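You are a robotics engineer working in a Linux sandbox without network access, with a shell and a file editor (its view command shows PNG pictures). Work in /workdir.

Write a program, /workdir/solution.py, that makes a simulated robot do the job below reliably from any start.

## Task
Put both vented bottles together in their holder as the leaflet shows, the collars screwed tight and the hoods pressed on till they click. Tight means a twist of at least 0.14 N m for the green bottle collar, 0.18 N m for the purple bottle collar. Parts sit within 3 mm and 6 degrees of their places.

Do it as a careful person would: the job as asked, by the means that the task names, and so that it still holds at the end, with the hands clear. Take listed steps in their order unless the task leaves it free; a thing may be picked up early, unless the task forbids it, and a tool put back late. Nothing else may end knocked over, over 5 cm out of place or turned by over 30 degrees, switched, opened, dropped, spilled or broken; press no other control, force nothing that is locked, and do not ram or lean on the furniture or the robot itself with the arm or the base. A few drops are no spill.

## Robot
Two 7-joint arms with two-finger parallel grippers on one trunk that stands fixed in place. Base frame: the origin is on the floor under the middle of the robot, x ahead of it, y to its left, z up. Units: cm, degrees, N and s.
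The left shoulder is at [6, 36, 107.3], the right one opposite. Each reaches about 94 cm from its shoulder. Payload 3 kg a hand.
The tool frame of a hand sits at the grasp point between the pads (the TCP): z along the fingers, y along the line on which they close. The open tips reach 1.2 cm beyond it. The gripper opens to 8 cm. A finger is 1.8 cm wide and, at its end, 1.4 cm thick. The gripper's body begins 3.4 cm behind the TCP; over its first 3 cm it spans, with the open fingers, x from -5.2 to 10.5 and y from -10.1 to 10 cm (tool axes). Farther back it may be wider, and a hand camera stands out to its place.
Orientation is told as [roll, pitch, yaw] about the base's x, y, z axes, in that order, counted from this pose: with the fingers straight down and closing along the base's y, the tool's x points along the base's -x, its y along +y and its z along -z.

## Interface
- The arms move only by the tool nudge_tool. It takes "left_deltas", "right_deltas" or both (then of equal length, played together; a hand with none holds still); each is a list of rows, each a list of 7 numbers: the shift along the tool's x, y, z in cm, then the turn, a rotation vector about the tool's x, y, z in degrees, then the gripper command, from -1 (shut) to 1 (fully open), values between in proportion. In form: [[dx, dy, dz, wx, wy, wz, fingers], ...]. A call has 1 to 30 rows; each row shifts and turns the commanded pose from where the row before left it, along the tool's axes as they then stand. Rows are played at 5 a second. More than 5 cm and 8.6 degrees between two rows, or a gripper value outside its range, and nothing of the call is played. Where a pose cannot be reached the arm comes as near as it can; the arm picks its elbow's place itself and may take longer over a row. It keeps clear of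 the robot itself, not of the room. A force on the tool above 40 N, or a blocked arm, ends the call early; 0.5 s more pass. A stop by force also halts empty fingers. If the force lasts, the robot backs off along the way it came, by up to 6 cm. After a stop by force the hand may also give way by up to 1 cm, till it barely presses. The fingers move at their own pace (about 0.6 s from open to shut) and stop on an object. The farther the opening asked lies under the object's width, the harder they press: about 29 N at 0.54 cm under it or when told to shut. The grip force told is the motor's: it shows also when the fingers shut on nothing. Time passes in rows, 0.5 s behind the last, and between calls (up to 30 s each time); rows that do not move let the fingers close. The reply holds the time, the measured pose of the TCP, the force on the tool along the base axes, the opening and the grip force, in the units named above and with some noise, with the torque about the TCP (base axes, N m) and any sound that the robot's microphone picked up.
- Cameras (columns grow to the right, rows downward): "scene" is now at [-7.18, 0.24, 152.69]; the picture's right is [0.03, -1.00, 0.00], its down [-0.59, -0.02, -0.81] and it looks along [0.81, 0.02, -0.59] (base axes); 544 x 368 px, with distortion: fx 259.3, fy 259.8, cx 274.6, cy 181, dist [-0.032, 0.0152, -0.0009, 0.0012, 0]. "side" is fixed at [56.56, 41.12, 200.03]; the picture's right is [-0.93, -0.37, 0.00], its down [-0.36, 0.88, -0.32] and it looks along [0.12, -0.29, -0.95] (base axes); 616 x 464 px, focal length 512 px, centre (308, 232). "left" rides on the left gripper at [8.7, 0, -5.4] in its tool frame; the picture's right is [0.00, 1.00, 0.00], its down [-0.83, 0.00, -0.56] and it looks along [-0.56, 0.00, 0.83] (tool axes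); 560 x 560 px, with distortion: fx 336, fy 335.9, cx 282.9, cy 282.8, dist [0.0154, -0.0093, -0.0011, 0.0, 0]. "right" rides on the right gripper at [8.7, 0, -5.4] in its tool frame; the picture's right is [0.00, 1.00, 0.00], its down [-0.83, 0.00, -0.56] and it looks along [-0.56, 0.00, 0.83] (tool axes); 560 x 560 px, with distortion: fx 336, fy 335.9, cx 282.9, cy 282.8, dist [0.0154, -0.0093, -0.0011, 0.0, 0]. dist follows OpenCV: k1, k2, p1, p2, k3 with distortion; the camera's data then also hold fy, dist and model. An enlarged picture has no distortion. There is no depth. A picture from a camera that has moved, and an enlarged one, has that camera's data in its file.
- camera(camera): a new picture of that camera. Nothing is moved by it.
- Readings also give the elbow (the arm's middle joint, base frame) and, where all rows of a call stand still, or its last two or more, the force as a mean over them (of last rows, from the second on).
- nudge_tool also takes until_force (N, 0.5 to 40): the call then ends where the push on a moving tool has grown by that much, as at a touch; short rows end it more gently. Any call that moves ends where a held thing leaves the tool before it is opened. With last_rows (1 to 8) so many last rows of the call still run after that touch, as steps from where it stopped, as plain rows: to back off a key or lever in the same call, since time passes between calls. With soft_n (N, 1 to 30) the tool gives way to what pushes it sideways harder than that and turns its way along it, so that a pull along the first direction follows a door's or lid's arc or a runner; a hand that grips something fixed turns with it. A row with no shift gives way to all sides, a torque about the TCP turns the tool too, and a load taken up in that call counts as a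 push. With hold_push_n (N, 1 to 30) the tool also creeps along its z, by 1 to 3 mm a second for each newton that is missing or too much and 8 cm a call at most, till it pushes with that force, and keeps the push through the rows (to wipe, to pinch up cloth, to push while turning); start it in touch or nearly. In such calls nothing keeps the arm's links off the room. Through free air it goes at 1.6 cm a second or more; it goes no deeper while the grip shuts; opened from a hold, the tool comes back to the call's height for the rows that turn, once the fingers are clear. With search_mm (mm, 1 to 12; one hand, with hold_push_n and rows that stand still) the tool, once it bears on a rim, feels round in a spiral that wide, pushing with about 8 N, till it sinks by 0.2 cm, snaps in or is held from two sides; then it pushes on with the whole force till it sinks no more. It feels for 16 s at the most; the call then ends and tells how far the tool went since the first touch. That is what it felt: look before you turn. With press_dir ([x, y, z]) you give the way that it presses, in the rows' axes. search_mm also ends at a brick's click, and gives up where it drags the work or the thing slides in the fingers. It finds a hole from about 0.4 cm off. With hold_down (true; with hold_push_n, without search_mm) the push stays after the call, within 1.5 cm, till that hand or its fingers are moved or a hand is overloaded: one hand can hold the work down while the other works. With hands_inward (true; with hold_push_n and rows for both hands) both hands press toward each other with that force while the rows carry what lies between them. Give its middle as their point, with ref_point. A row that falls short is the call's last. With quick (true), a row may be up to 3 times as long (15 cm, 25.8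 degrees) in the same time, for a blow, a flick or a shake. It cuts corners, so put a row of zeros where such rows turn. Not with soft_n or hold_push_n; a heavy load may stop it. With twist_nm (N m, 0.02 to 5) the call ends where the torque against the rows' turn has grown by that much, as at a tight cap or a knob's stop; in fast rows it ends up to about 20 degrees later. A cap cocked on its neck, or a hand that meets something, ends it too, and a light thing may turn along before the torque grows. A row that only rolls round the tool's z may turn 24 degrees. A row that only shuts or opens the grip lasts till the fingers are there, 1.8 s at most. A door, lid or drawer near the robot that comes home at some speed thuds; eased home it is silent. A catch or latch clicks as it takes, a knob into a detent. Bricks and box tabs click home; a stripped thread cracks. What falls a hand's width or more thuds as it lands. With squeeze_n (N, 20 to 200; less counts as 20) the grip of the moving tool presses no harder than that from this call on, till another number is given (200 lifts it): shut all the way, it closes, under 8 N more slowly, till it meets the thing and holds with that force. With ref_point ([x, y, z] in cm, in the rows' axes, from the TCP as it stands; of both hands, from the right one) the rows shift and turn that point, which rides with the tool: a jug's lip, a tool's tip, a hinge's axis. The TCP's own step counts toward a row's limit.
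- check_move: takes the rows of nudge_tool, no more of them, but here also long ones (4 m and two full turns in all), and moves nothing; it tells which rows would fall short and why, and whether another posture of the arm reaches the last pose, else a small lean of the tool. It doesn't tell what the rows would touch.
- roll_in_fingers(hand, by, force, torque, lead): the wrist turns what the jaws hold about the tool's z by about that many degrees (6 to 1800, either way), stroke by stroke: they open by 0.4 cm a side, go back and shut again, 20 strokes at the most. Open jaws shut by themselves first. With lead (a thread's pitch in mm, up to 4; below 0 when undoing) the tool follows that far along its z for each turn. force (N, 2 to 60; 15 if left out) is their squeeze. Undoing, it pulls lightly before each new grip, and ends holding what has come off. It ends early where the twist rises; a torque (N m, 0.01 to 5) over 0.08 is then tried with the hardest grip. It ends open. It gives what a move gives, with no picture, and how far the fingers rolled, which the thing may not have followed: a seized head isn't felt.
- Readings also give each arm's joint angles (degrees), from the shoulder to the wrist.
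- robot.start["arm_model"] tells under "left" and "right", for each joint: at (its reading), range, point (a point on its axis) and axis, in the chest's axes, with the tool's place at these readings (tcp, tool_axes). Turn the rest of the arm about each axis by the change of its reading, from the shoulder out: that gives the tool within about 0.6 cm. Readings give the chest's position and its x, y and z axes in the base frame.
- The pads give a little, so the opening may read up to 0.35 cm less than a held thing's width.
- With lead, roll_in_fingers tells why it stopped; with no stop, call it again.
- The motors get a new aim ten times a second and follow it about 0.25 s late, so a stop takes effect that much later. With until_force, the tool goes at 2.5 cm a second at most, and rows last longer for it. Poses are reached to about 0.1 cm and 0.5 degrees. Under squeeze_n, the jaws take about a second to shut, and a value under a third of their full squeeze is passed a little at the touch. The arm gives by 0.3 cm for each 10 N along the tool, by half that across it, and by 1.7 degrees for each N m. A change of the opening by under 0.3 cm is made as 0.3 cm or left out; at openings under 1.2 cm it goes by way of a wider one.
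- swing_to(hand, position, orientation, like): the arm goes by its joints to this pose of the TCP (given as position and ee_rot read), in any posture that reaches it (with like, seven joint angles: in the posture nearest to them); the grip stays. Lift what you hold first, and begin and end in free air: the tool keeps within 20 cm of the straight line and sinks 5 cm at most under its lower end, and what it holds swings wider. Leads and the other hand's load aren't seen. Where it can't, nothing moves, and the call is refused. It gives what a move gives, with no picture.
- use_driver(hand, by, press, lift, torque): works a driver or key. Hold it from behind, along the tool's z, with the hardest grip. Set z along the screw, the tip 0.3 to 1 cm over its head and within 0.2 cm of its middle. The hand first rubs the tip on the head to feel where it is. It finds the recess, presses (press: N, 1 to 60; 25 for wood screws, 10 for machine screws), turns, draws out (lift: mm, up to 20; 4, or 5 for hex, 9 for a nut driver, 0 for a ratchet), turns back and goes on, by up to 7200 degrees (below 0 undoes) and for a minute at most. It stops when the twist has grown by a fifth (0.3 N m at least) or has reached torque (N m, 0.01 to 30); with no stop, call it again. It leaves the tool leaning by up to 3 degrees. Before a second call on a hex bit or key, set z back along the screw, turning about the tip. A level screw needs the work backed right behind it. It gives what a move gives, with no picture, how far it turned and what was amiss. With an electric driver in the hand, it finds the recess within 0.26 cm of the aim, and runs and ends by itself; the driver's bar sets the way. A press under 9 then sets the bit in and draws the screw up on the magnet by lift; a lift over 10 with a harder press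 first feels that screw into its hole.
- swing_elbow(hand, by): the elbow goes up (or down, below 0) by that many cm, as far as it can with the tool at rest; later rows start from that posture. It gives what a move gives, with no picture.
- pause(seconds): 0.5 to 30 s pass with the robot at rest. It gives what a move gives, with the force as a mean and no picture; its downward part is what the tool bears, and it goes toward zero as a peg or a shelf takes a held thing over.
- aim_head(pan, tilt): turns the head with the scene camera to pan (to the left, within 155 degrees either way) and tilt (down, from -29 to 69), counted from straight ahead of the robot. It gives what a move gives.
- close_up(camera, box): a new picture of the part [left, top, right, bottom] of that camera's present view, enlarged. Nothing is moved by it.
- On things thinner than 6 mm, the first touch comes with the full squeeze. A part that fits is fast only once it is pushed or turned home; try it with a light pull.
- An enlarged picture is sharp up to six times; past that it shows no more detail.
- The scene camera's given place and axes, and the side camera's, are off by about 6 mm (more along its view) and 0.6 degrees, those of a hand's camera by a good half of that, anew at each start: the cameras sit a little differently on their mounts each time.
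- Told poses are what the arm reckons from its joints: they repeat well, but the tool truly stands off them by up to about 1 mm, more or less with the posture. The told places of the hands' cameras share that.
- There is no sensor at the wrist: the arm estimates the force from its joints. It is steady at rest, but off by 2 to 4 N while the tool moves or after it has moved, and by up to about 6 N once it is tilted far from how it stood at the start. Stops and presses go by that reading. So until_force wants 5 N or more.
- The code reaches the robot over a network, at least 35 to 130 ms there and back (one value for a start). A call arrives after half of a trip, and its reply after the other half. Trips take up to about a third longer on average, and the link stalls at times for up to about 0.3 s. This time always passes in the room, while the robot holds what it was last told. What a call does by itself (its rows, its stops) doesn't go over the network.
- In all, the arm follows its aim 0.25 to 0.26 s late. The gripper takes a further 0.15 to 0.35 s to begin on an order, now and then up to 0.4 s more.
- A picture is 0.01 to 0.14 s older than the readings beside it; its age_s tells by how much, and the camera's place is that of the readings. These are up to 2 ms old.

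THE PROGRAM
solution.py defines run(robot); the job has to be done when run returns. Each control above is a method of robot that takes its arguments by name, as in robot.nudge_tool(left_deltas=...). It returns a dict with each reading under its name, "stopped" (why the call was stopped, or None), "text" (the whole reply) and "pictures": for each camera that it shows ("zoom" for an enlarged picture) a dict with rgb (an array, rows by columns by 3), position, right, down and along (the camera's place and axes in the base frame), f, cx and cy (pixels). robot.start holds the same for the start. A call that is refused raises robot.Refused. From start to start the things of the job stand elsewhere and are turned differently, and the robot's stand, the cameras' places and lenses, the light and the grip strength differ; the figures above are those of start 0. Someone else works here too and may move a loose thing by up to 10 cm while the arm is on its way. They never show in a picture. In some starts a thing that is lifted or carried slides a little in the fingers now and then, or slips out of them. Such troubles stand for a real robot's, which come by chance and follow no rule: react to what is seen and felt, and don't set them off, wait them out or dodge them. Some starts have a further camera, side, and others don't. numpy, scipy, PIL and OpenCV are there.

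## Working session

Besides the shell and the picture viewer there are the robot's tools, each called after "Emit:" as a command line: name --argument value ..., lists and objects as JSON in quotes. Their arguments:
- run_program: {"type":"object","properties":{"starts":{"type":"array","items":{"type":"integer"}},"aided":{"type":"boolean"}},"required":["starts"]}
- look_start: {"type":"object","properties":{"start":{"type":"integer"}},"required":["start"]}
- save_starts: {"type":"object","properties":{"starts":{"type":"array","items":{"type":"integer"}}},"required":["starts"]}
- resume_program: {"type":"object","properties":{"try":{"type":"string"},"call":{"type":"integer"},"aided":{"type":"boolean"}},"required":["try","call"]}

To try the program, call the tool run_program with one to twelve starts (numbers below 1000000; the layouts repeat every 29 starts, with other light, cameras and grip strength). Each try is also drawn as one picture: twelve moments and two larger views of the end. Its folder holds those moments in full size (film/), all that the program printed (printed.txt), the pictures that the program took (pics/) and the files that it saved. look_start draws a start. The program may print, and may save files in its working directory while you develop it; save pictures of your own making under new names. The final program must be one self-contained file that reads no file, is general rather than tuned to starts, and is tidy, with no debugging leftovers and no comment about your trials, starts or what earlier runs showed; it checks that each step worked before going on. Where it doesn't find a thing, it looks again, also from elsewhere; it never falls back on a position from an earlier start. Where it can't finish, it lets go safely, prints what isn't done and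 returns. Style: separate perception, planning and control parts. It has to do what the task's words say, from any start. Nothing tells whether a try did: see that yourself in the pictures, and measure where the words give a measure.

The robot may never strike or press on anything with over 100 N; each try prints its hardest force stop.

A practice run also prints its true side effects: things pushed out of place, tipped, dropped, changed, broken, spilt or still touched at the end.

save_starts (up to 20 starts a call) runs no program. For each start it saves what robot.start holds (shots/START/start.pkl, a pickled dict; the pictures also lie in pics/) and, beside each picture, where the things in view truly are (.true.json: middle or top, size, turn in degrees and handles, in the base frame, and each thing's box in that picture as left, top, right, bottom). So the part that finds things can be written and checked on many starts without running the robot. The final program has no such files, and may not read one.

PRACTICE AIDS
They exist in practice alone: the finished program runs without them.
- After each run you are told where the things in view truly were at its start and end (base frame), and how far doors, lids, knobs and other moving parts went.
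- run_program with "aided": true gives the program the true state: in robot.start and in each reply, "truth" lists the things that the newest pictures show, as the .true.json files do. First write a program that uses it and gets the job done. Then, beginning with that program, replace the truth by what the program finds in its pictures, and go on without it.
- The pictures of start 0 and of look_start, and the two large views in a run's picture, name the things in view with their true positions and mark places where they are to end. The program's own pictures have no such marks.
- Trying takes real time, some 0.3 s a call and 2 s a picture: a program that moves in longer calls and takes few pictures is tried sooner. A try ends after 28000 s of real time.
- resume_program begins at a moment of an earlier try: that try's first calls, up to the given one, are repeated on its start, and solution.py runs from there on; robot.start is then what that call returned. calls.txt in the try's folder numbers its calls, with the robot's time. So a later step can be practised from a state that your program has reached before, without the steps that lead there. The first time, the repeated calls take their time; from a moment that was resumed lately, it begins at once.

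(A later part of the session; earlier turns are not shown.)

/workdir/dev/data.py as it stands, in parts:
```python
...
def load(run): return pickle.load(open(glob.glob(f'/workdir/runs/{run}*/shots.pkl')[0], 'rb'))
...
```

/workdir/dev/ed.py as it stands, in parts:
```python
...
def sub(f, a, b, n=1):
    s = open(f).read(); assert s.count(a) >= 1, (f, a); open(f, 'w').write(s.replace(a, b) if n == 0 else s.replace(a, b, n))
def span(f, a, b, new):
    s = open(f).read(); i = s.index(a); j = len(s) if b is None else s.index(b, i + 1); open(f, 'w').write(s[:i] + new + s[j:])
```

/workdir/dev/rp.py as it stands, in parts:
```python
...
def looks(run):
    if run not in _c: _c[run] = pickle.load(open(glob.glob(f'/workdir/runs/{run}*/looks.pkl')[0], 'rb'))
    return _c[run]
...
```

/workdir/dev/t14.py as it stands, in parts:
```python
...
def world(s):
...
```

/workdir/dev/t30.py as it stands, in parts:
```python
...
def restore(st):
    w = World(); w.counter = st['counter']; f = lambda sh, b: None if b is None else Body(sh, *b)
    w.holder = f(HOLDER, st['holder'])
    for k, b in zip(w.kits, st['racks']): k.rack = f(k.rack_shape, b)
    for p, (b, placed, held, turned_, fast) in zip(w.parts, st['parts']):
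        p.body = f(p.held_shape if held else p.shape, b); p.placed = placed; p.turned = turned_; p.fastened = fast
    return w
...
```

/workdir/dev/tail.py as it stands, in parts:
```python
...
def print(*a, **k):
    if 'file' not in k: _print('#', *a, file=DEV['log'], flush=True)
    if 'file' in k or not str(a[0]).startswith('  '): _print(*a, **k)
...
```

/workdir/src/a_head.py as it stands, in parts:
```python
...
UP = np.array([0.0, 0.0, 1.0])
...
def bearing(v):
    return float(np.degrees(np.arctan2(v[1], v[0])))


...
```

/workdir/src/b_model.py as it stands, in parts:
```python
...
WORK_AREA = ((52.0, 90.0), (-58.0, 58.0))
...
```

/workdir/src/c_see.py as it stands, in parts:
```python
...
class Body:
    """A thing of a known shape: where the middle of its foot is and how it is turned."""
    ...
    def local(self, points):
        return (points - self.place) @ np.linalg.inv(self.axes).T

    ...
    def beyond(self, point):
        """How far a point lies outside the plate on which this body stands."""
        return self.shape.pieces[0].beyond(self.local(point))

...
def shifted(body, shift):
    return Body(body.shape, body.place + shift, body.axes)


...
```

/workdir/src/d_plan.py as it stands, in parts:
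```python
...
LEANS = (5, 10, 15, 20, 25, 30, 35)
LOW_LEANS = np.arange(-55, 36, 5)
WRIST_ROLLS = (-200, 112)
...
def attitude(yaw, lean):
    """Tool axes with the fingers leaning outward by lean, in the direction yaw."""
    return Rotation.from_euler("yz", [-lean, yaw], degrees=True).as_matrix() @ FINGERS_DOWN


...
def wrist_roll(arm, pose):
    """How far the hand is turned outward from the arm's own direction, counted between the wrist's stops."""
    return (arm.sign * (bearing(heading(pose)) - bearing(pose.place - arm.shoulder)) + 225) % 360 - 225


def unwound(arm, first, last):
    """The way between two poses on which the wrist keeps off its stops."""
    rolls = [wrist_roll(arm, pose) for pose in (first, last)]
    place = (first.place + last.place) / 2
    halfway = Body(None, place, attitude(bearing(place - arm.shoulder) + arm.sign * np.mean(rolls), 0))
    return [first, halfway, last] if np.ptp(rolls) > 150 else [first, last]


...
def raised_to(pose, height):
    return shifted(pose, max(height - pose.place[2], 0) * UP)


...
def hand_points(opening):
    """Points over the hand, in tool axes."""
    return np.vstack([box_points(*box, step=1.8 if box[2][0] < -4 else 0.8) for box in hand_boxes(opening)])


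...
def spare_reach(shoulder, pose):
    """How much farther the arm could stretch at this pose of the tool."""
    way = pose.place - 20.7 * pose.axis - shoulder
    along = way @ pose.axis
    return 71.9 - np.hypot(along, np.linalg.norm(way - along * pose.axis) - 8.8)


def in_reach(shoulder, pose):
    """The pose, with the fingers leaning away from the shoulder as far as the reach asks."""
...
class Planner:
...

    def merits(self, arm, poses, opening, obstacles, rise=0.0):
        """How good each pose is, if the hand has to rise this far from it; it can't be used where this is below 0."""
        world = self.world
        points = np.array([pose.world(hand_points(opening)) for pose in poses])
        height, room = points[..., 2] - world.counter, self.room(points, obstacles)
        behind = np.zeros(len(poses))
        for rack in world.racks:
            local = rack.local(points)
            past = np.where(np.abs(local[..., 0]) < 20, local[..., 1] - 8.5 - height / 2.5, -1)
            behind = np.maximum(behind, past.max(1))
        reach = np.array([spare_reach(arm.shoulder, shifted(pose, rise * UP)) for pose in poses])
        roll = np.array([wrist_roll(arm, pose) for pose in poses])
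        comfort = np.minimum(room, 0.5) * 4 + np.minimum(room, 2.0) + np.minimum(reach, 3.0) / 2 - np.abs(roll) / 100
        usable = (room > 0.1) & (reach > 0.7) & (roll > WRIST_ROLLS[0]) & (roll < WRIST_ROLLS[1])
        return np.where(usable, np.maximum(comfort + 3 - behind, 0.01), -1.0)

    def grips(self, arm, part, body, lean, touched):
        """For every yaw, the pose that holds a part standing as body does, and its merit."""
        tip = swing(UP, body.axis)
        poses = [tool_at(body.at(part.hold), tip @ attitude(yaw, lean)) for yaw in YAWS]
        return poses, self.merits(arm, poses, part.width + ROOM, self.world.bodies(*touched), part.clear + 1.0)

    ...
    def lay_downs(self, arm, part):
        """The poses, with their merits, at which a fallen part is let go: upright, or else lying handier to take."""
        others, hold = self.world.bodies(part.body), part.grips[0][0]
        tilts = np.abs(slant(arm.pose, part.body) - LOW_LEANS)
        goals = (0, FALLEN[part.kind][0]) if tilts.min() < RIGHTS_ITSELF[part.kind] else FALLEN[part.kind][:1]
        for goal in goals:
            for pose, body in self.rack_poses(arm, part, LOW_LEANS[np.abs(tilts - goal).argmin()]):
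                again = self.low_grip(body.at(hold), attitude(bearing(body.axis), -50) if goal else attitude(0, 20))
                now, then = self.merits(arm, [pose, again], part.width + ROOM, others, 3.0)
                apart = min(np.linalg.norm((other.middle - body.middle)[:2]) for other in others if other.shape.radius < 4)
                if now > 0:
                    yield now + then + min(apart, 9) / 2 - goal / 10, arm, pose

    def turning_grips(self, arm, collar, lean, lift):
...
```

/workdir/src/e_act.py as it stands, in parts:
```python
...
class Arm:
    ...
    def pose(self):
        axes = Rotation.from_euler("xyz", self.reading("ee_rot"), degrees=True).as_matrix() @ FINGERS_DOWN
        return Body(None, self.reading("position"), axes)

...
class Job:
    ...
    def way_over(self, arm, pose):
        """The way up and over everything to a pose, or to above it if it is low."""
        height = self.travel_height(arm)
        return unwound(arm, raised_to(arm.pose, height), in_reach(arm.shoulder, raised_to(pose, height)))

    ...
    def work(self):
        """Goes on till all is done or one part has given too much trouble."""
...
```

```bash
cd /workdir; tail -n +331 src/e_act.py
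```

```text
                raise Trouble(f"the {part.name} does not show in the hand")
            seen = world.see_seat(part, view)
            if part.needs_fastening and tried_at is not None:
                if not seen or np.linalg.norm(world.seat(part).place - tried_at) > 0.6:
                    # The part has caught on its bottle and lifted it.
                    self.lower(arm, pose)
                    world.square_up(part.kit)
                    return
            if not seen:
                self.find_holder()
                pose = None
                continue
            pose = planner.bring(arm.pose, part, world.seat(part), pose.axes)
            goal = shifted(pose, hover)
            if np.linalg.norm(arm.pose.place - goal.place) > 0.5:
                arm.go(raised_to(goal, arm.pose.place[2]), goal, within=0.1, step=2.0)
            elif self.seats(arm, part, pose):
                return
            else:
                tried_at = world.seat(part).place
                arm.go(goal, within=0.1, step=1.5)
        raise Trouble(f"the {part.name} does not go in")

    def seats(self, arm, part, pose):
        """Lowers a held part to the pose that seats it; tells whether it got there, if only by sliding in the fingers."""
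        near = shifted(pose, min(part.clear + 0.4, 3.3 if part.kind == "bottle" else 1.7) * UP)
        arm.go(raised_to(near, arm.pose.place[2]), within=0.1)
        short = np.inf if arm.move(near, step=1.0, until_force=8) else self.lower(arm, pose)
        return short < 0.4 or self.world.see_held(part, arm.look()) and self.world.sits(part)

    def check_seated(self, arm, part):
        """Backs off from a part that has been let go and sees that it sits in its place."""
        arm.go(shifted(arm.pose, 3.0 * UP), within=0.2, step=2.0)
        if not (self.world.see_seated(part, arm.look()) and part.placed):
            raise Trouble(f"the {part.name} does not sit in its place")

    def place(self, part):
        """Takes a part, sets it in its place and sees that it sits there."""
        if part.body is None:
            self.find_part(part)
        part.turned = 0.0
        arm = self.take(part)
        if part.body.toppled and not (part.hold == part.grips[0][0] and goes_straight_in(arm.pose, part.body)):
            _, pose = self.best_followed(self.planner.lay_downs(arm, part), f"there is no room to turn the {part.name} over")
            self.set_down(arm, shifted(pose, 0.2 * UP))
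            raise Trouble(f"the {part.name} needs a new grip")
        clicks = self.link.clicks
        self.set_in(arm, part)
        self.let_go(arm, part)
        part.fastened = part.kind == "hood" and self.link.clicks > clicks
        self.check_seated(arm, part)

    def set_down(self, arm, pose):
        """Carries what a hand holds to a pose and lets it go there, or where it bears."""
        part = arm.load
        self.travel(arm, shifted(pose, (part.clear + 1.5) * UP), within=0.1)
        arm.move(shifted(pose, 1.5 * UP), step=1.0, until_force=8)
        self.lower(arm, pose)
        self.let_go(arm, part)

    def put_back(self, arm):
        """Sets what a hand holds down where it came from."""
        part = arm.load
        pose = in_reach(arm.shoulder, self.planner.bring(arm.pose, part, part.home, part.taken.axes))
        self.set_down(arm, shifted(pose, -0.5 * UP))

    def draw_holder_near(self):
        """Moves the empty holder a few centimetres if it stands too far off for both hands to work on a bottle."""
        world = self.world
        goal = self.planner.holder_place(self.arms)
        if goal is world.holder:
            return
        arm, pose = self.planner.cup_grip(self.arms, goal)
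        arm.fingers = (CUP_WIDTH + ROOM) / 4 - 1
        self.travel(arm, pose, within=0.2)
        for lift in (3.5, 0.0):
            old = world.holder
            if not world.see_holder(arm.look()) or np.linalg.norm(world.holder.place - old.place) > 0.5:
                raise Trouble("the holder has been moved")
            pose, goal = pose.carried(old, world.holder), goal.carried(old, world.holder)
            over = shifted(pose, lift * UP)
            arm.go(raised_to(over, arm.pose.place[2]), over, within=0.1, step=2.0, until_force=10)
        arm.open_to(0, squeeze_n=FIRM)
        if abs(arm.opening - CUP_WIDTH) > 0.5:
            raise Trouble("the fingers did not shut on the holder")
        self.holder_tries = 0
        pose = arm.pose.carried(world.holder, goal)
        arm.go(shifted(arm.pose, 0.3 * UP), shifted(pose, 0.3 * UP), within=0.15, step=0.5, until_force=10)
        self.lower(arm, shifted(pose, 0.2 * UP))
        world.move_holder(goal)
        arm.open_to(CUP_WIDTH + ROOM)
        arm.go(shifted(pose, 5 * UP), step=2.0)
        if not world.see_holder(arm.look(), SURE):
            self.find_holder()

    # Screwing and pressing

    def press_home(self, hood):
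        """Presses on a hood with the shut fingertips till it clicks."""
        arm, pose = self.planner.pressing(self.arms, hood)
        self.travel(arm, pose, within=0.2)
        arm.open_to(0, squeeze_n=20)
        arm.go(shifted(pose, 0.5 * UP), within=0.1, step=1.5, until_force=10)
        clicks, idle = self.link.clicks, arm.reading("wrist_force")[2]
        for _ in range(12):
            arm.play([[*(-0.25 * UP @ arm.pose.axes), 0, 0, 0]])
            if self.link.clicks > clicks or arm.reading("wrist_force")[2] - idle > 31:
                break
        hood.fastened = self.link.clicks > clicks
        arm.go(shifted(pose, 1.0 * UP), step=1.0)
        arm.open_to(hood.width + ROOM)
        self.check_seated(arm, hood)
        if not hood.fastened:
            hood.placed = False
            raise Trouble(f"the {hood.name} has not clicked")

    def centre_on(self, arm, collar, axes, lift):
        """Lines up the open hand by sight with a collar on its bottle, this high above the grip."""
        for _ in range(2):
            if not self.world.see_collar(collar, arm.look()):
                raise Trouble(f"the {collar.name} is not where it was")
            goal = tool_at(collar.kit.turning_point() + lift * UP, axes)
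            if np.linalg.norm(arm.pose.place - goal.place) > 0.1:
                arm.go(raised_to(goal, arm.pose.place[2]), goal, within=0.1, step=1.5, until_force=10)

    def set_back(self, arm, height):
        """Lowers a raised bottle into its cup till the tool is at this height, feeling for the cup if it lands on the rim."""
        for _ in range(3):
            if self.lower(arm, shifted(arm.pose, (height - arm.pose.place[2]) * UP)) < 1.0:
                return
            arm.play(np.zeros((2, 6)), hold_push_n=8, search_mm=8, press_dir=(-UP @ arm.pose.axes).tolist())

    @contextmanager
    def raising(self, plan, collar):
        """The turning hand holds a bottle raised by its collar; afterwards it sets it down and opens."""
        arm = plan.turner
        lowest = arm.pose.place[2]
        try:
            if plan.lift:
                self.grip(arm, collar)
                arm.go(shifted(arm.pose, plan.lift * UP), within=0.1, step=1.0)
            yield
        finally:
            if plan.lift and arm.holds(collar):
                self.set_back(arm, lowest)
            arm.open_to(collar.width + ROOM)

    @contextmanager
    def steadying(self, plan, bottle):
        """The steadying hand comes in from the front and holds a bottle; afterwards it leaves the same way."""
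        arm, held = plan.steady, beside(bottle.body, plan.held.place[2], plan.held.axes)
        wide = 2 * (bottle.shape.radius + ROOM)
        ways = list(self.planner.ways_in(arm, held, wide))
        way = next((way for way in ways if arm.can_follow([*way, held])), None)
        if way is None:
            raise Trouble(f"the {arm.side} hand finds no way to the {bottle.name}")
        try:
            arm.fingers = wide / 4 - 1
            arm.go(*way, within=0.2)
            arm.go(held, within=0.1, step=1.5, until_force=8)
            arm.open_to(0, squeeze_n=FIRM)
            if abs(arm.opening - 2 * bottle.shape.radius) > 0.6:
                raise Trouble(f"the fingers did not shut on the {bottle.name}")
            yield
        finally:
            arm.open_to(wide)
            exits = [way_back(other, arm.pose, held) for other in (way, *ways)]
            arm.go(*next(filter(arm.can_follow, exits), exits[0]), within=1.0, step=3.0)

    @staticmethod
    def twist(plan, collar):
        """The twist on a collar: the mean of what both hands feel."""
        point = collar.kit.turning_point()
        return (plan.turner.twist(point) - plan.steady.twist(point)) / 2

    def run_up(self, plan, collar, idle):
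        """Turns a gripped collar on in small steps; returns after how many degrees the twist rose to tight, if it did."""
        twists, noise = [], 0.35 if collar.turned < LONGEST_THREAD else 0.15
        for angle in range(2, plan.angle + 1, 2):
            collar.turned += plan.turner.turn(2)
            twists.append(self.twist(plan, collar) - idle)
            if proves(twists, collar.kit.tight, noise) and collar.turned > THREAD:
                return angle
            if twists[-1] > 0.6:
                break
        return None

    def wind_down(self, plan, collar):
        """Turns a collar down its thread, quickly at first, till it proves tight in three fresh grips running."""
        arm, start = plan.turner, plan.turner.pose
        idle, proofs, most = [], 0, max(collar.turned, LONGEST_THREAD) + 150
        while proofs < 3:
            if collar.turned > most:
                raise Trouble(f"the {collar.name} does not get tight")
            arm.open_to(collar.width + ROOM)
            arm.go(start, within=0.15, step=2.0)
            idle.append(self.twist(plan, collar))
            to_run = THREAD - 15 - collar.turned
            arm.open_to(0, squeeze_n=GENTLE if to_run > 5 else FIRM)
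            if abs(arm.opening - collar.width) > 0.5:
                raise Trouble(f"the fingers did not shut on the {collar.name}")
            if to_run > 5:
                collar.turned += arm.turn(min(plan.angle, to_run), sink=0.15, twist_nm=0.45)
            elif (angle := self.run_up(plan, collar, np.median(idle))) is None:
                proofs = 0
            else:
                proofs = proofs + 1 if angle < 15 else 1

    def screw(self, collar):
        """Screws a collar tight with one hand while the other holds its bottle."""
        kit = collar.kit
        self.world.square_up(kit)
        plan = self.planner.screwing(self.arms, collar, kit.tried)
        kit.tried.append(plan)
        arm = plan.turner
        arm.fingers = (collar.width + ROOM) / 4 - 1
        self.travel(arm, tool_at(kit.turning_point(), plan.axes), within=0.2)
        self.centre_on(arm, collar, plan.axes, 2.2)
        self.centre_on(arm, collar, plan.axes, 0.0)
        with self.raising(plan, collar), self.steadying(plan, kit.bottle):
            self.wind_down(plan, collar)
            collar.fastened = True
        self.check_seated(arm, collar)

    # The whole job

    def free(self, arm):
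        """Empties a hand and raises it."""
        if arm.load is not None:
            self.put_back(arm)
        elif arm.reading("gripper_force") > 0.9 and arm.opening > 0.5:
            arm.open_to(arm.opening + ROOM)
        self.pass_over(arm, arm.pose)

    def go_on(self, upset):
        """Does the steps that are left; after an upset it first frees the hands and takes stock."""
        for arm in self.arms:
            if arm.working:
                self.free(arm)
        for arm in self.arms:
            if not arm.calibrated:
                self.survey(arm)
        if upset or self.world.holder is None:
            self.take_stock()
        if self.holder_tries:
            self.holder_tries -= 1
            self.draw_holder_near()
            self.holder_tries = 0
        while part := self.world.next_part():
            if not part.placed:
                self.place(part)
            elif part.kind == "collar":
                self.screw(part)
            else:
                self.press_home(part)

    def work(self):
        """Goes on till all is done or one part has given too much trouble."""
        troubles = Counter()
        while max(troubles.values(), default=0) < MOST_TRIES:
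            try:
                return self.go_on(upset=bool(troubles))
            except Trouble as trouble:
                print("Trouble:", trouble)
                troubles[self.world.next_part()] += 1

    def stand_back(self):
        """Lets go of anything still held, once that rests on something, and clears the hands away."""
        for arm in sorted(self.arms, key=lambda arm: not arm.working):
            with suppress(Trouble):
                self.free(arm)
            with suppress(Trouble):
                if arm.load is not None:
                    self.lower(arm, shifted(arm.pose, (self.world.counter + 1.5 - arm.pose.place[2]) * UP))
                    self.let_go(arm, arm.load)
                self.park(arm)


def run(robot):
    job = Job(robot)
    job.work()
    job.stand_back()
    undone = [part.name for part in job.world.parts if not part.done]
    print("Not done: " + ", ".join(undone) if undone else "Both bottles are together.")
```

```bash
cd /workdir; cat dev/mk.sh dev/tail.py dev/x24.py dev/x25.py dev/t30.py dev/t35.py dev/ed.py dev/resume.py; ls runs | grep 057
```

```text
#!/bin/bash
cd /workdir; cat src/[a-e]_*.py > solution.py
[ "$1" = final ] || cat dev/tail.py $@ >> solution.py
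python -m py_compile solution.py && wc -l solution.py


# ---- development harness ----
import pickle, time, traceback
np.set_printoptions(precision=2, suppress=True, linewidth=170)
TRUE_NAMES = {'green bottle': 'tall vented bottle', 'green vent': 'wide vent tube', 'green teat': 'wide latex teat', 'green collar': 'green bottle collar', 'green hood': 'green teat hood',
              'purple bottle': 'short vented bottle', 'purple vent': 'narrow vent tube', 'purple teat': 'narrow latex teat', 'purple collar': 'purple bottle collar', 'purple hood': 'purple teat hood'}
DEV = dict(truth={}, n=0, log=open('trace.txt', 'w'), pics=0, job=None, states={})
def trace(*a): print(*a, file=DEV['log'], flush=True)
class Spy:
    def __init__(s, robot): s.r = robot; s.start = robot.start; s.Refused = robot.Refused; s.note(robot.start)
    def note(s, r):
        job = DEV['job']; held = [TRUE_NAMES[a.load.name] for a in job.arms if a.load] if job else []
        for t in r.get('truth') or []:
            old = DEV['truth'].get(t['name']); DEV['truth'][t['name']] = t
            if old and 'tilt' in t and t['name'] != 'carrot chunk' and t['name'] not in held + DEV.get('held', []) and (np.linalg.norm(np.subtract(old['centre'], t['centre'])) > 0.9 or abs(old.get('tilt', 0)-t['tilt']) > 8):
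                print('   TRUTH %d %s %s -> %s tilt %g yaw %g->%g' % (DEV['n'], t['name'], old['centre'], t['centre'], t['tilt'], old.get('yaw', 0), t.get('yaw', 0)))
        if r.get('truth'): DEV['held'] = held
    def __getattr__(s, name):
        def call(**k):
            DEV['n'] += 1
            r = getattr(s.r, name)(**k); s.note(r)
            if name == 'nudge_tool':
                h = 'left' if 'left_deltas' in k else 'right'
                notes = [l[:140] for l in r['text'].split('\n') if l and not l.startswith(('left_', 'right_', 'time_s', 'chest', 'head', 'left joints', 'right joints', 'stopped', 'stops so far'))]
                trace(DEV['n'], h[0], len(k[h+'_deltas']), {a: b for a, b in k.items() if a[-6:] != 'deltas' and a not in ('press_dir', 'ref_point')} or '', r[h+'_position'], np.round(r[h+'_ee_rot']), 'F', r[h+'_wrist_force'], 'Tz', r[h+'_ft_torque'][2], 'w', r[h+'_grip_width'], r[h+'_gripper_force'], 'j', *[int(x) for x in r[h+'_joint angles']], 'STOP '+r['stopped'][:90] if r['stopped'] else '', *notes)
            else: trace(DEV['n'], name, r['text'][:150] if name == 'check_move' else k)
            return r
        return call
def true_err(name, body):
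    t = DEV['truth'].get(TRUE_NAMES.get(name, name))
    if t is None or body is None: return ''
    hgt = max(t['size']) if 'vent' in name or 'bottle' in name[-6:] else t['size'][2]
    return 'err %s tilt %.1f/%g' % (body.at(body.shape.height/2) - t['centre'], body.tilt, t['tilt'])
_best_fit = best_fit
_refit = refit
def refit(*a, **k):
    b, q = _refit(*a, **k); DEV['q'] = q; return b, q
def best_fit(guesses, views, *a, **k):
    b, q = _best_fit(guesses, views, *a, **k); DEV['q'] = q; return b, q
def spy_on(cls, name, show):
    f = getattr(cls, name)
    def g(*a, **k):
        t = time.process_time(); r = f(*a, **k); trace('    ', name, show(r, *a), 'q %.2f' % DEV.get('q', 0), '%.1fs' % (time.process_time()-t)); return r
    setattr(cls, name, g)
for n in ('see_again', 'see_held'): spy_on(World, n, lambda r, w, p, *a: '%s %s %s' % (p.name, r, true_err(p.name, p.body)))
spy_on(World, 'see_collar', lambda r, w, p, *a: '%s %s %s' % (r, true_err(p.name, p.body), yaws(p)))
spy_on(World, 'see_stack', lambda r, w, k, *a: '%s %s' % (r, true_err(k.bottle.name, k.bottle.body)))
for n in ('see_holder', 'find_holder'): spy_on(World, n, lambda r, w, *a: '%s %s' % (r, true_err('twin bottle holder', w.holder)))
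spy_on(World, 'find_standing', lambda r, w, p, *a: '%s %.2f %s' % (p.name, r[1], true_err(p.name, r[0]) if r[1] > 0.3 else ''))
def yaws(p):
    T = DEV['truth']; return 'yaw %g bottle %g z %s' % (T[TRUE_NAMES[p.name]]['yaw'], T[TRUE_NAMES[p.kit.bottle.name]]['yaw'], T[TRUE_NAMES[p.name]]['foot_top_z'][0]) if TRUE_NAMES[p.name] in T else ''
spy_on(World, 'see_seated', lambda r, w, p, *a: '%s %s %s %s' % (p.name, r, true_err(p.name, p.body), yaws(p)))
spy_on(Job, 'lower', lambda r, *a: 'short %.2f' % r)
def seated(r, w, p):
    seat = w.seat(p); return '%s %s %s tilt %.1f' % (p.name, r, (p.body.middle - seat.middle) @ seat.axes, angle_between(p.body.axis, seat.axis))
spy_on(World, 'sits', seated)
_screwing, _proves = Planner.screwing, proves
def screwing(*a):
    plan = _screwing(*a); print('plan', plan.steady.side, '%.0f' % bearing(heading(plan.held)), 'turn %.0f lean %.0f' % (bearing(heading(Body(None, UP, plan.axes))), angle_between(plan.axes[:, 2], -UP)), plan.angle, plan.lift); return plan
Planner.screwing = screwing
def proves(twists, *a):
    print('   twist %d %.2f' % (DEV['job'].world.next_part().turned, twists[-1])); return _proves(twists, *a)
_look = Arm.look
def look(self):
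    v = _look(self); job = DEV['job']; DEV['pics'] += 1
    DEV['states'][DEV['n']] = dict(side=self.side, rgb=cv2.imencode('.png', v.rgb)[1], cam=dict(position=v.told_place, right=v.told_axes[:,0], down=v.told_axes[:,1], along=v.told_axes[:,2], f=v.focal[0], fy=v.focal[1], cx=v.centre[0]+PIXEL_ORIGIN, cy=v.centre[1]+PIXEL_ORIGIN, dist=v.dist),
        hand=(v.hand[0].place, v.hand[0].axes, v.hand[1]), truth=dict(DEV['truth']), state=snapshot(job))
    return v
Arm.look = look
def snapshot(job):
    w = job.world; f = lambda b: None if b is None else (b.place.copy(), b.axes.copy())
    return dict(counter=w.counter, holder=f(w.holder), racks=[f(k.rack) for k in w.kits], parts=[(f(p.body), p.placed, p.body is not None and p.body.shape is not p.shape, p.turned, p.fastened) for p in w.parts],
                arms=[(a.mount.offset.copy(), a.mount.white.copy(), a.fingers, a.load and w.parts.index(a.load)) for a in job.arms])
_init = Job.__init__
def init(self, robot): _init(self, robot); DEV['job'] = self
Job.__init__ = init
_print = print
def print(*a, **k):
    if 'file' not in k: _print('#', *a, file=DEV['log'], flush=True)
    if 'file' in k or not str(a[0]).startswith('  '): _print(*a, **k)
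_run = run
def run(robot):
    t = time.time()
    try: _run(Spy(robot))
    finally:
        pickle.dump(DEV['states'], open('looks.pkl', 'wb')); _print('calls', DEV['n'], 'pics', DEV['pics'], 'real %.0f cpu %.0f' % (time.time()-t, time.process_time()))

_set_in, _screw = Job.set_in, Job.screw
def set_in(job, arm, part):
    w = job.world; rng = DEV['rng']
    if part in DEV['dropped'] or part.kind not in DEV['kinds'] or part.kind == 'bottle' and rng.random() < 0.6: return _set_in(job, arm, part)
    DEV['dropped'].append(part)
    pose = shifted(job.planner.put(arm, part, w.seat(part), w.stack(part.kit)), (part.clear + 1.0)*UP)
    job.make_way(arm)
    rows = rows_along(stepped([arm.pose, *job.way_over(arm, pose)], 4.0))
    if part.kind in ('teat', 'hood', 'collar'):
        a, b = job.way_over(arm, pose)[0], job.way_over(arm, pose)[-1]; mid = a.place + rng.uniform(0.1, 0.7)*(b.place - a.place) + 4*UP
        arm.go(a, Body(None, mid, attitude(bearing(mid - arm.shoulder) + rng.uniform(-30, 30), 55 if part.kind == 'teat' else 40)), within=1.0)
        arm.load = None; arm.open_to(part.width + 1.2); job.link.readings = job.link.robot.pause(seconds=1.5)
        arm.go(shifted(arm.pose, 2*UP)); raise Trouble('DROPPED %s' % part.name)
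    k = rng.integers(2, len(rows) - 2); wide = min((part.width + 0.9)/4 - 1, 1)
    job.link.nudge(**{arm.side + '_deltas': [[*map(float, r), arm.fingers if j < k else wide] for j, r in enumerate(rows)]})
    arm.fingers = wide; arm.load = None
    job.link.readings = job.link.robot.pause(seconds=1.5)
    raise Trouble('DROPPED %s %d/%d' % (part.name, k, len(rows)))
Job.set_in = set_in
def screw(job, collar): collar.fastened = True
Job.screw = screw
def press_home(job, hood): hood.fastened = True
Job.press_home = press_home
_find_part = Job.find_part
def find_part(job, part):
    try: _find_part(job, part)
    finally:
        t = DEV['truth'].get(TRUE_NAMES[part.name])
        print('found', DEV['n'], part.name, t and t['centre'], 'q %.2f' % part.sureness, true_err(part.name, part.body), part.body and 'dir %.0f' % bearing(part.body.axis))
Job.find_part = find_part
_best = Job.best_followed
def best_followed(job, options, complaint):
    n = DEV['n']; got = _best(job, options, complaint); arm, pose = got[:2]; p = job.world.next_part()
    print('    lay' if arm.load else '    take', arm.side, pose.place, 'yaw %.0f roll %.0f lean %.0f' % (bearing(heading(pose)), wrist_roll(arm, pose), slant(pose, Body(None, UP))), 'calls', DEV['n'] - n)
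    _print('  lay' if arm.load else '  take', arm.side[0], 'roll %.0f lean %.0f' % (wrist_roll(arm, pose), slant(pose, Body(None, UP))), '(%d)' % (DEV['n'] - n), *got[2:])
    return got
Job.best_followed = best_followed
MOST_TRIES = 6
_take = Job.take
def take(job, part):
    try: return _take(job, part)
    except Trouble as t:
        if 'no hand' in str(t):
            DEV[part] = DEV.get(part, 0) + 1
            if DEV[part] > 1: raise Skip()
        raise
Job.take = take
class Skip(Exception): pass
def _run(robot):
    job = Job(robot); w = job.world; job.holder_tries = 0
    DEV.update(dropped=[], kinds=KINDS, rng=np.random.default_rng(SEED + int(abs(robot.start['left_position'][0]*1000 + robot.start['right_position'][1]*777))))
    while True:
        with suppress(Skip): job.work()
        p = w.next_part()
        if p is None or p.kind not in KINDS: break
        _print('GAVE UP', p.name)
        if p.kind == 'bottle' or len(DEV.setdefault('gave', [])) > 2: break
        DEV['gave'].append(p)
        for a in job.arms:
            if a.working: job.free(a)
        p.kit.parts.remove(p) if 0 else None
        p.body = None; p.__class__ = type('Skipped', (Part,), dict(done=True)); p.placed = False
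    job.stand_back()

_place = Job.place
def place(job, part):
    if part.kind == 'collar' and 'hood' not in KINDS and 'collar' not in KINDS: raise Skip()
    return _place(job, part)
Job.place = place
KINDS, SEED = ('vent', 'teat'), 1
exec(open('/workdir/dev/t26.py').read().split("if __name__")[0].replace("exec(open('/workdir/dev/t14.py').read().split(\"", "") if 0 else open('/workdir/dev/t14.py').read().split("if __name__")[0])
for a, sg in zip(arms, (1, -1)): a.sign = sg
import pickle, time
TN = {'green bottle': 'tall vented bottle', 'green vent': 'wide vent tube', 'green teat': 'wide latex teat', 'green collar': 'green bottle collar', 'green hood': 'green teat hood',
              'purple bottle': 'short vented bottle', 'purple vent': 'narrow vent tube', 'purple teat': 'narrow latex teat', 'purple collar': 'purple bottle collar', 'purple hood': 'purple teat hood'}
def restore(st):
    w = World(); w.counter = st['counter']; f = lambda sh, b: None if b is None else Body(sh, *b)
    w.holder = f(HOLDER, st['holder'])
    for k, b in zip(w.kits, st['racks']): k.rack = f(k.rack_shape, b)
    for p, (b, placed, held, turned_, fast) in zip(w.parts, st['parts']):
        p.body = f(p.held_shape if held else p.shape, b); p.placed = placed; p.turned = turned_; p.fastened = fast
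    return w
def view_of(l):
    rgb = cv2.imdecode(l['rgb'], 1); m = Mount(dict(rgb=rgb)); s = l['state']['arms'][l['side'] == 'right']; m.offset, m.white = s[0].copy(), s[1]
    return View(dict(l['cam'], rgb=rgb), m, (Body(None, *l['hand'][:2]), l['hand'][2]))
if __name__ == '__main__':
    ims = []
    for d in sorted(glob.glob('runs/055_*'))[int(sys.argv[1])::2]:
        if d.endswith('t8'): continue
        L = pickle.load(open(d+'/looks.pkl', 'rb')); ns = sorted(L)[-8:]; truth = L[ns[-1]]['truth']
        for i in range(10):
            w = restore(L[ns[-1]]['state']); p = w.parts[i]; t = truth[TN[p.name]]
            if p.placed or t['tilt'] < 25: continue
            y = t['centre'][1]; k = int(np.argmin([abs(y - v) for v in (-30, -12, 12, 30)]))
            views = [view_of(L[n]) for n in ns[2*k:2*k+2]]
            t0 = time.time(); w.find_loose(views); up = p.sureness if p.body is not None else 0
            t1 = time.time(); w.find_fallen(p, views)
            b = p.body
            print(d[-7:], '%-14s' % p.name, t['centre'], 'tilt', t['tilt'], '| upright %.2f' % up, 'None' if b is None else 'q %.2f err %s tilt %.0f dir %.0f' % (p.sureness, b.at(b.shape.height/2) - t['centre'], b.tilt, bearing(b.axis)), '%.0fs %.0fs' % (t1-t0, time.time()-t1), flush=True)
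            c = views[0].project(np.array(t['centre'])); c = np.clip(c, 90, 470)
            im = draw(views[0], [] if b is None else [Outline(b, views[0], w.bodies(b))], 2, (c[0]-90, c[1]-90, c[0]+90, c[1]+90)); ims.append(im)
    save(ims, 4, name='s' + sys.argv[1])
exec(open('/workdir/dev/t32.py').read().split("if __name__ == '__main__':\n  for d")[0])
def desc(arm, pose, body): return '%s %s yaw %.0f roll %.0f lean %.0f slant %.0f' % (arm.side, pose.place, bearing(heading(pose)), wrist_roll(arm, pose), slant(pose, Body(None, UP)), slant(pose, body))
for d, st, i, place, axes in pickle.load(open('dev/fallen.pkl', 'rb'))[int(sys.argv[1])::2]:
    w, p = scene(st, i, place, axes); P = Planner(w); b = p.body
    print(d[-7:], p.name, b.at(p.hold), 'tilt %.0f dir %.0f' % (b.tilt, bearing(b.axis)))
    for k in range(4):
        t0 = time.time(); o = list(P.fallen_grips(arms, p))
        if not o: print('    no grip'); break
        m, arm, pose = max(o, key=first_of); print('    take %.1f' % m, desc(arm, pose, p.body), len(o), '%.0fs' % (time.time()-t0))
        if goes_straight_in(pose, p.body):
            arm.pose = pose; print('    put', desc(arm, P.put(arm, p, w.seat(p), w.stack(p.kit)), w.seat(p))); break
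        arm.pose = pose; t0 = time.time(); o = list(P.lay_downs(arm, p))
        if not o: print('    no room'); break
        m, arm, put = max(o, key=first_of); b = p.body.carried(pose, put)
        print('    lay %.1f' % m, desc(arm, put, b), 'tilt %.0f dir %.0f' % (b.tilt, bearing(b.axis)), len(o), '%.0fs' % (time.time()-t0), flush=True)
        if b.tilt < RIGHTS_ITSELF[p.kind]: break
        rest = min(dict(bottle=(90,), vent=(80,), teat=(115,), collar=(90, 135), hood=(90, 109, 170))[p.kind], key=lambda t: abs(t - b.tilt)); rest = 180 if rest > 130 else rest
        ax = yawed(bearing(b.axis)) @ turned([0, np.radians(rest), 0])
        p.body = w.rested(Body(b.shape, b.middle - b.shape.mark[0]*ax[:, 2], ax))
A, B, C, D, E, T = 'src/a_head.py', 'src/b_model.py', 'src/c_see.py', 'src/d_plan.py', 'src/e_act.py', 'dev/tail.py'
def sub(f, a, b, n=1):
    s = open(f).read(); assert s.count(a) >= 1, (f, a); open(f, 'w').write(s.replace(a, b) if n == 0 else s.replace(a, b, n))
def span(f, a, b, new):
    s = open(f).read(); i = s.index(a); j = len(s) if b is None else s.index(b, i + 1); open(f, 'w').write(s[:i] + new + s[j:])
"""python dev/resume.py RUN N [python code run before the work]: builds solution.py to go on from look N of RUN."""
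import sys, pickle, glob, base64, os
L = pickle.load(open(glob.glob(f'/workdir/runs/{sys.argv[1]}*/looks.pkl')[0], 'rb'))[int(sys.argv[2])]
blob = base64.b64encode(pickle.dumps((L['state'], L['side'], L['hand']))).decode()
open('/workdir/dev/r.py', 'w').write('''

def _run(robot):
    st, side, hand = pickle.loads(__import__('base64').b64decode(%r))
    r = robot.pause(seconds=0.5)
    grey = dict(rgb=np.full((40, 40, 3), 100) + np.arange(40)[:, None, None])
    robot.start = dict(r, pictures=dict(left=grey, right=grey), arm_model=dict(left=dict(point=[[6, 36, 0]]), right=dict(point=[[6, -36, 0]])))
    job = Job(robot); w = job.world; w.counter = st['counter']
    f = lambda sh, b: None if b is None else Body(sh, *b)
    w.holder = f(HOLDER, st['holder'])
    for k, b in zip(w.kits, st['racks']): k.rack = f(k.rack_shape, b)
    for p, (b, placed, held, seat, *fast) in zip(w.parts, st['parts']):
        p.body = f(p.held_shape if held else p.shape, b); p.placed = placed; p.turned = seat if len(fast) and seat > 30 else 0; p.fastened = bool(fast and fast[0]); p.sureness = 0.6
    for a, s in zip(job.arms, st['arms']):
        a.mount.offset, a.mount.white, a.fingers = s[0].copy(), s[1], s[2]; a.load = None if s[3] is None else w.parts[s[3]]; a.working = a.side == side; a.calibrated = True
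    P = {p.name: p for p in w.parts}; L, R = job.arms; arm = job.arms[side == 'right']
    %s
    job.work(); job.stand_back(); _print('undone', [p.name for p in w.parts if not p.done])
''' % (blob, '\n    '.join(sys.argv[3:])))
os.system('/workdir/dev/mk.sh dev/r.py')
057_start1
057_start11
057_start2
```

View /workdir/start0/pics/000_scene.png

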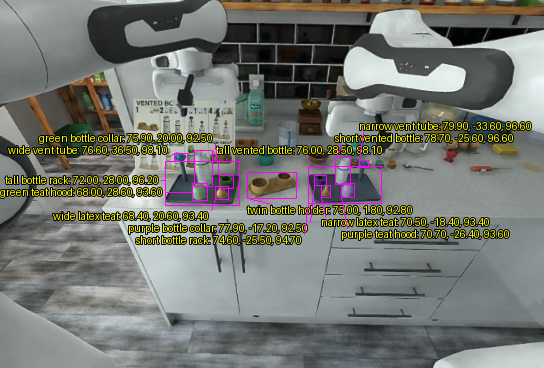

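```bash
cd /workdir; grep -l "slipped" runs/*/printed.txt | while read f; do echo $f $(grep slipped $f); done; python - <<'E'
import json,glob,numpy as np
for d in sorted(glob.glob('shots/*'), key=lambda s:int(s.split('/')[1]))[:16]:
    T={}
    for f in glob.glob(d+'/pics/*.true.json'):
        j=json.load(open(f)); j=j if isinstance(j,list) else j.get('things',j)
        for t in j: T[t['name']]=t
    r=T.get('tall bottle rack'); r2=T.get('short bottle rack')
    out=[]
    for n,t in T.items():
        if 'leaf' in n: out.append((n,t.get('centre'),t.get('size'),t.get('yaw'),t.get('tilt')))
    print(d, r and (r['centre'],r['yaw']), r2 and (r2['centre'],r2['yaw']), out)
E
```

```text
runs/021_start4/printed.txt Trouble: the purple teat slipped out of the fingers
runs/042_start10/printed.txt Trouble: the purple teat slipped out of the fingers Trouble: the purple teat slipped out of the fingers Trouble: the purple teat slipped out of the fingers
runs/042_start7/printed.txt Trouble: the green teat slipped out of the fingers
runs/049_start39/printed.txt Trouble: the green teat slipped out of the fingers
runs/050_start71/printed.txt Trouble: the purple bottle slipped out of the fingers Trouble: the green collar slipped out of the fingers
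runs/054_start58/printed.txt Trouble: the purple teat slipped out of the fingers
runs/057_start11/printed.txt Trouble: the purple vent slipped out of the fingers
runs/057_start2/printed.txt Trouble: the purple teat slipped out of the fingers
shots/0 ([72.0, 28.0, 96.2], -91.0) ([74.6, -25.5, 94.7], -85.0) []
shots/1 ([70.9, 32.7, 96.2], -90.0) ([73.0, -23.1, 94.7], -79.0) []
shots/2 ([71.3, 27.8, 96.2], -90.0) ([76.3, -22.4, 94.7], -95.0) []
shots/3 ([70.9, 27.7, 96.2], -93.0) ([76.2, -24.7, 94.7], -88.0) []
shots/4 ([71.8, 28.7, 96.2], -89.0) ([74.0, -21.3, 94.7], -87.0) [('bottle leaflet', [91.5, 38.5, 104.3], [42.0, 19.3, 26.5], -90.0, 0)]
shots/5 ([71.6, 28.0, 96.2], -93.0) ([75.2, -22.1, 94.7], -79.0) [('bottle leaflet', [91.5, 38.5, 104.3], [42.0, 19.3, 26.5], -90.0, 0)]
shots/6 ([72.5, 28.5, 96.2], -90.0) ([76.6, -25.1, 94.7], -89.0) [('bottle leaflet', [91.5, 38.5, 104.3], [42.0, 19.3, 26.5], -90.0, 0)]
shots/7 ([70.7, 30.3, 96.2], -90.0) ([75.6, -21.8, 94.7], -83.0) []
shots/8 ([72.5, 28.5, 96.2], -90.0) ([73.5, -20.7, 94.7], -91.0) []
shots/9 ([72.5, 28.5, 96.2], -90.0) ([75.9, -24.0, 94.7], -73.0) []
shots/10 ([71.7, 27.1, 96.2], -89.0) ([75.6, -26.5, 94.7], -97.0) [('bottle leaflet', [91.5, 38.5, 104.3], [42.0, 19.3, 26.5], -90.0, 0)]
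shots/11 ([71.1, 28.5, 96.2], -90.0) ([74.9, -22.0, 94.7], -86.0) []
shots/12 ([72.5, 28.5, 96.2], -90.0) ([74.4, -23.6, 94.7], -104.0) [('bottle leaflet', [91.5, 38.5, 104.3], [42.0, 19.3, 26.5], -90.0, 0)]
shots/13 ([71.5, 31.5, 96.2], -89.0) ([75.9, -25.0, 94.7], -82.0) [('bottle leaflet', [91.5, 38.5, 104.3], [42.0, 19.3, 26.5], -90.0, 0)]
shots/14 ([72.3, 29.9, 96.2], -91.0) ([76.2, -20.9, 94.7], -92.0) []
```

```bash
cd /workdir; cat dev/t14.py | head -30; cat > dev/t39.py <<'E'
exec(open('/workdir/dev/t30.py').read().split("if __name__ == '__main__':\n    ims")[0])
def behind(w, pose, op):
    pts = pose.world(hand_points(op)); h = pts[:, 2] - w.counter; out = []
    for rack in w.racks:
        l = rack.local(pts); out.append(np.where(np.abs(l[:, 0]) < 20, l[:, 1] - 8.5 - h/2.5, -9).max())
    return out
for d in sorted(glob.glob('runs/054_*') + glob.glob('runs/050_*')):
    L = pickle.load(open(d+'/looks.pkl', 'rb')); B = []
    for n, l in L.items():
        w = restore(l['state'])
        if len(w.racks) == 2: B.append(behind(w, Body(None, *l['hand'][:2]), l['hand'][2]))
    print(d, np.round(np.max(B, 0), 1))
E
python dev/t39.py
```

```text
exec(open('/workdir/dev/lib.py').read())
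import time, json
class Ar:
    def __init__(s, sg): s.shoulder = np.array([6, 36*sg, 107.3]); s.side = 'LR'[sg < 0]
arms = [Ar(1), Ar(-1)]
def yl(p): return '%.0f/%.0f' % (np.degrees(np.arctan2(*heading(p)[1::-1])), 180 - angle_between(p.axis, UP))
def world(s):
    T = {}
    for f in glob.glob(f'/workdir/shots/{s}/pics/*.true.json'):
        j = json.load(open(f)); j = j if isinstance(j, list) else j['things']
        for t in j: T[t['name']] = t
    w = World(); h = T['twin bottle holder']; w.holder = true_body(HOLDER, h)
    for k, side in zip(w.kits, ('right', 'left')):
        k.rack = true_body(k.rack_shape, T[NAMES[side]['rack']])
        for p in k.parts:
            if p.kind == 'hood' or p.name == 'green collar': p.body = true_body(p.shape, T[NAMES[side][p.kind]])
            else: p.body = w.seat(p); p.placed = True
    return w, h
if __name__ == '__main__':
  for s in range(15):
    w, h = world(s); P = Planner(w); kit = w.kits[0]; collar = kit.collar; bottle = kit.bottle.body
    out = '%d %s %g' % (s, h['centre'][:2], h['yaw'])
    hand = hand_points(collar.width + ROOM)
    TG = {(a.side, lean): P.turning_grips(a, collar, lean) for a in arms for lean in range(0, 31, 5)}
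    TP = {k: np.array([p.world(hand) for p in v[0]]) for k, v in TG.items()}
    for z, lean in ((8.0, 66), (8.4, 69)):
        opts = []
        for steady, turner in (arms, arms[::-1]):
            for yaw in range(-45, 91, 5):
                pose = backed(Body(None, [*bottle.middle[:2], 91 + z], attitude(yaw, lean)), 0.9)
runs/050_start34 [-1.3  0.3]
runs/050_start43 [ 0.  -0.2]
runs/050_start59 [ 1.2 -0.1]
runs/050_start60 [-1.3 -0. ]
runs/050_start62 [-1.8  0. ]
runs/050_start63 [-1.2  0.1]
runs/050_start64 [-1.1 -0.2]
runs/050_start66 [ 0.  -2.5]
runs/050_start69 [ 0.  -0.4]
runs/050_start70 [-0.1 -0.1]
runs/050_start71 [0.1 0. ]
runs/050_start72 [ 0.2 -0.2]
runs/054_start58 [-3.2 -7.1]
runs/054_start61 [0.1 0.3]
runs/054_start65 [-0.  0.]
runs/054_start67 [-1.5 -0.1]
runs/054_start68 [-1.8  0. ]
runs/054_start87 [-0.2 -0.2]
runs/054_start88 [-0.3 -0.1]
runs/054_start90 [-1.1  0.4]
runs/054_start91 [0.2 0. ]
runs/054_start93 [-1.2  0.1]
runs/054_start95 [-1.1 -2.5]
runs/054_start99 [-1.  -0.1]
```

```bash
cd /workdir; cp -r src dev/src_057; python - <<'E'
exec(open('dev/ed.py').read())
span(D, "    def merits(self, arm, poses", "    def grips(self", '''    def trespass(self, points):
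        """For each set of points, how far it reaches in among the leaflet and the other things behind the work."""
        rears = [points[..., 0] - WORK_AREA[0][1] + 3]
        for rack in self.world.racks:
            local = rack.local(points)
            rears.append(np.where(np.abs(local[..., 0]) < 20, local[..., 1] - rack.shape.radius, 0))
        return np.maximum(np.max(rears - (points[..., 2] - self.world.counter) / 2.5, (0, 2)), 0)

    def merits(self, arm, poses, opening, obstacles, rise=0.0):
        """How good each pose is, if the hand has to rise this far from it; it can't be used where this is below 0."""
        points = np.array([pose.world(hand_points(opening)) for pose in poses])
        room, trespass = self.room(points, obstacles), self.trespass(points)
        reach = np.array([spare_reach(arm.shoulder, shifted(pose, rise * UP)) for pose in poses])
        roll = np.array([wrist_roll(arm, pose) for pose in poses])
        comfort = np.minimum(room, 0.5) * 4 + np.minimum(room, 2.0) + np.minimum(reach, 3.0) / 2 - np.abs(roll) / 100
        usable = (room > 0.1) & (trespass < 1.5) & (reach > 0.7) & (roll > WRIST_ROLLS[0]) & (roll < WRIST_ROLLS[1])
        return np.where(usable, np.maximum(comfort + 3 - trespass, 0.01), -1.0)

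''')
sub(D, "LOW_LEANS = np.arange(-55, 36, 5)", "LOW_LEANS = np.arange(-50, 36, 5)")
sub(D, "attitude(bearing(body.axis), -50) if goal", "attitude(bearing(body.axis), -45) if goal")
sub(D, """                apart = min(np.linalg.norm((other.middle - body.middle)[:2]) for other in others if other.shape.radius < 4)
                if now > 0:
                    yield now + then + min(apart, 9) / 2 - goal / 10, arm, pose""",
"""                apart = min(np.linalg.norm((other.middle - body.middle)[:2]) for other in others if other.shape.radius < 4)
                inside = -min(rack.beyond(body.middle) for rack in self.world.racks)
                if now > 0:
                    yield now + then + min(apart, 9) / 2 + min(inside, 6) - goal / 10, arm, pose""")
sub(E, "return unwound(arm, raised_to(arm.pose, height), in_reach(arm.shoulder, raised_to(pose, height)))", "return unwound(arm, *(in_reach(arm.shoulder, raised_to(end, height)) for end in (arm.pose, pose)))")
E
grep -n "dropped\|DROPPED\|Trouble\|found\|take\|lay" runs/057_start11/trace.txt | grep -v "^[0-9]*:[0-9]" | head -70
```

```text
140:# Trouble: DROPPED purple vent 6/10
218:# found 98 purple vent [74.9, -11.2, 92.5] q 0.58 err [ 0.22  0.2  -0.45] tilt 80.6/85 dir 100
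221:#     take right [74.4  -6.85 93.04] yaw 100 roll -77 lean 25 calls 2
237:#     lay right [ 75.71 -29.85  93.63] yaw 60 roll -55 lean 30 calls 2
244:# Trouble: the purple vent needs a new grip
273:# found 126 purple vent [73.3, -33.8, 92.7] q 0.60 err [-0.03  0.15  0.01] tilt 82.7/84 dir 58
275:#     take right [ 75.51 -30.02  93.55] yaw 58 roll -53 lean 20 calls 1
288:#     lay right [ 73.   -29.48  93.69] yaw -160 roll -194 lean 25 calls 1
294:# Trouble: the purple vent needs a new grip
324:# found 150 purple vent [77.0, -28.1, 92.5] q 0.77 err [-0.13  0.07 -0.05] tilt 78.5/80 dir -160
326:#     take right [ 72.62 -29.58  93.55] yaw -160 roll -195 lean -45 calls 1
400:# Trouble: the purple vent slipped out of the fingers
427:# Trouble: DROPPED green vent 4/10
501:# found 243 green vent [66.6, 13.6, 94.2] q 0.55 err [-0.03 -0.34 -1.09] tilt 86.2/99 dir 113
504:#     take left [66.53 13.35 93.39] yaw -67 roll -46 lean 20 calls 2
518:#     lay left [68.29 35.79 93.19] yaw -20 roll -20 lean -0 calls 1
526:# Trouble: the green vent needs a new grip
554:# found 270 green vent [68.5, 35.8, 92.7] q 0.74 err [-0.15 -0.1   0.13] tilt 80.0/80 dir 161
556:#     take left [62.74 37.67 94.13] yaw -19 roll -21 lean 25 calls 1
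566:# Trouble: the green vent has been moved
594:# found 286 green vent [68.5, 35.8, 92.7] q 0.73 err [-0.12 -0.09  0.16] tilt 80.0/80 dir 161
596:#     take left [62.78 37.67 94.16] yaw -19 roll -21 lean 25 calls 1
607:# Trouble: the green vent has been moved
635:# found 303 green vent [68.5, 35.8, 92.7] q 0.70 err [-0.07 -0.07  0.04] tilt 79.8/80 dir 161
637:#     take left [62.82 37.68 94.06] yaw -19 roll -21 lean 25 calls 1
652:#     lay left [65.8  35.74 94.09] yaw 0 roll 0 lean 25 calls 1
659:# Trouble: the green vent needs a new grip
687:# found 329 green vent [71.8, 35.9, 92.7] q 0.73 err [-0.1  -0.13  0.08] tilt 79.8/80 dir -179
690:#     take left [65.67 35.65 94.02] yaw -179 roll -179 lean -50 calls 2
751:# Trouble: DROPPED purple teat
779:# found 383 purple teat [81.8, -5.6, 92.1] q 0.75 err [-0.02  0.15 -0.08] tilt 106.9/108 dir 122
780:# Trouble: no hand can take the purple teat
807:# found 392 purple teat [81.8, -5.6, 92.1] q 0.75 err [-0.02  0.14 -0.1 ] tilt 106.7/108 dir 122
829:# Trouble: DROPPED green teat
856:# found 419 green teat [71.7, 17.4, 93.0] q 0.64 err [ 0.07 -0.13 -0.04] tilt 128.1/132 dir 163
857:# Trouble: no hand can take the green teat
885:# found 429 green teat [71.7, 17.4, 93.0] q 0.62 err [ 0.04 -0.11  0.01] tilt 127.7/132 dir 163
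```

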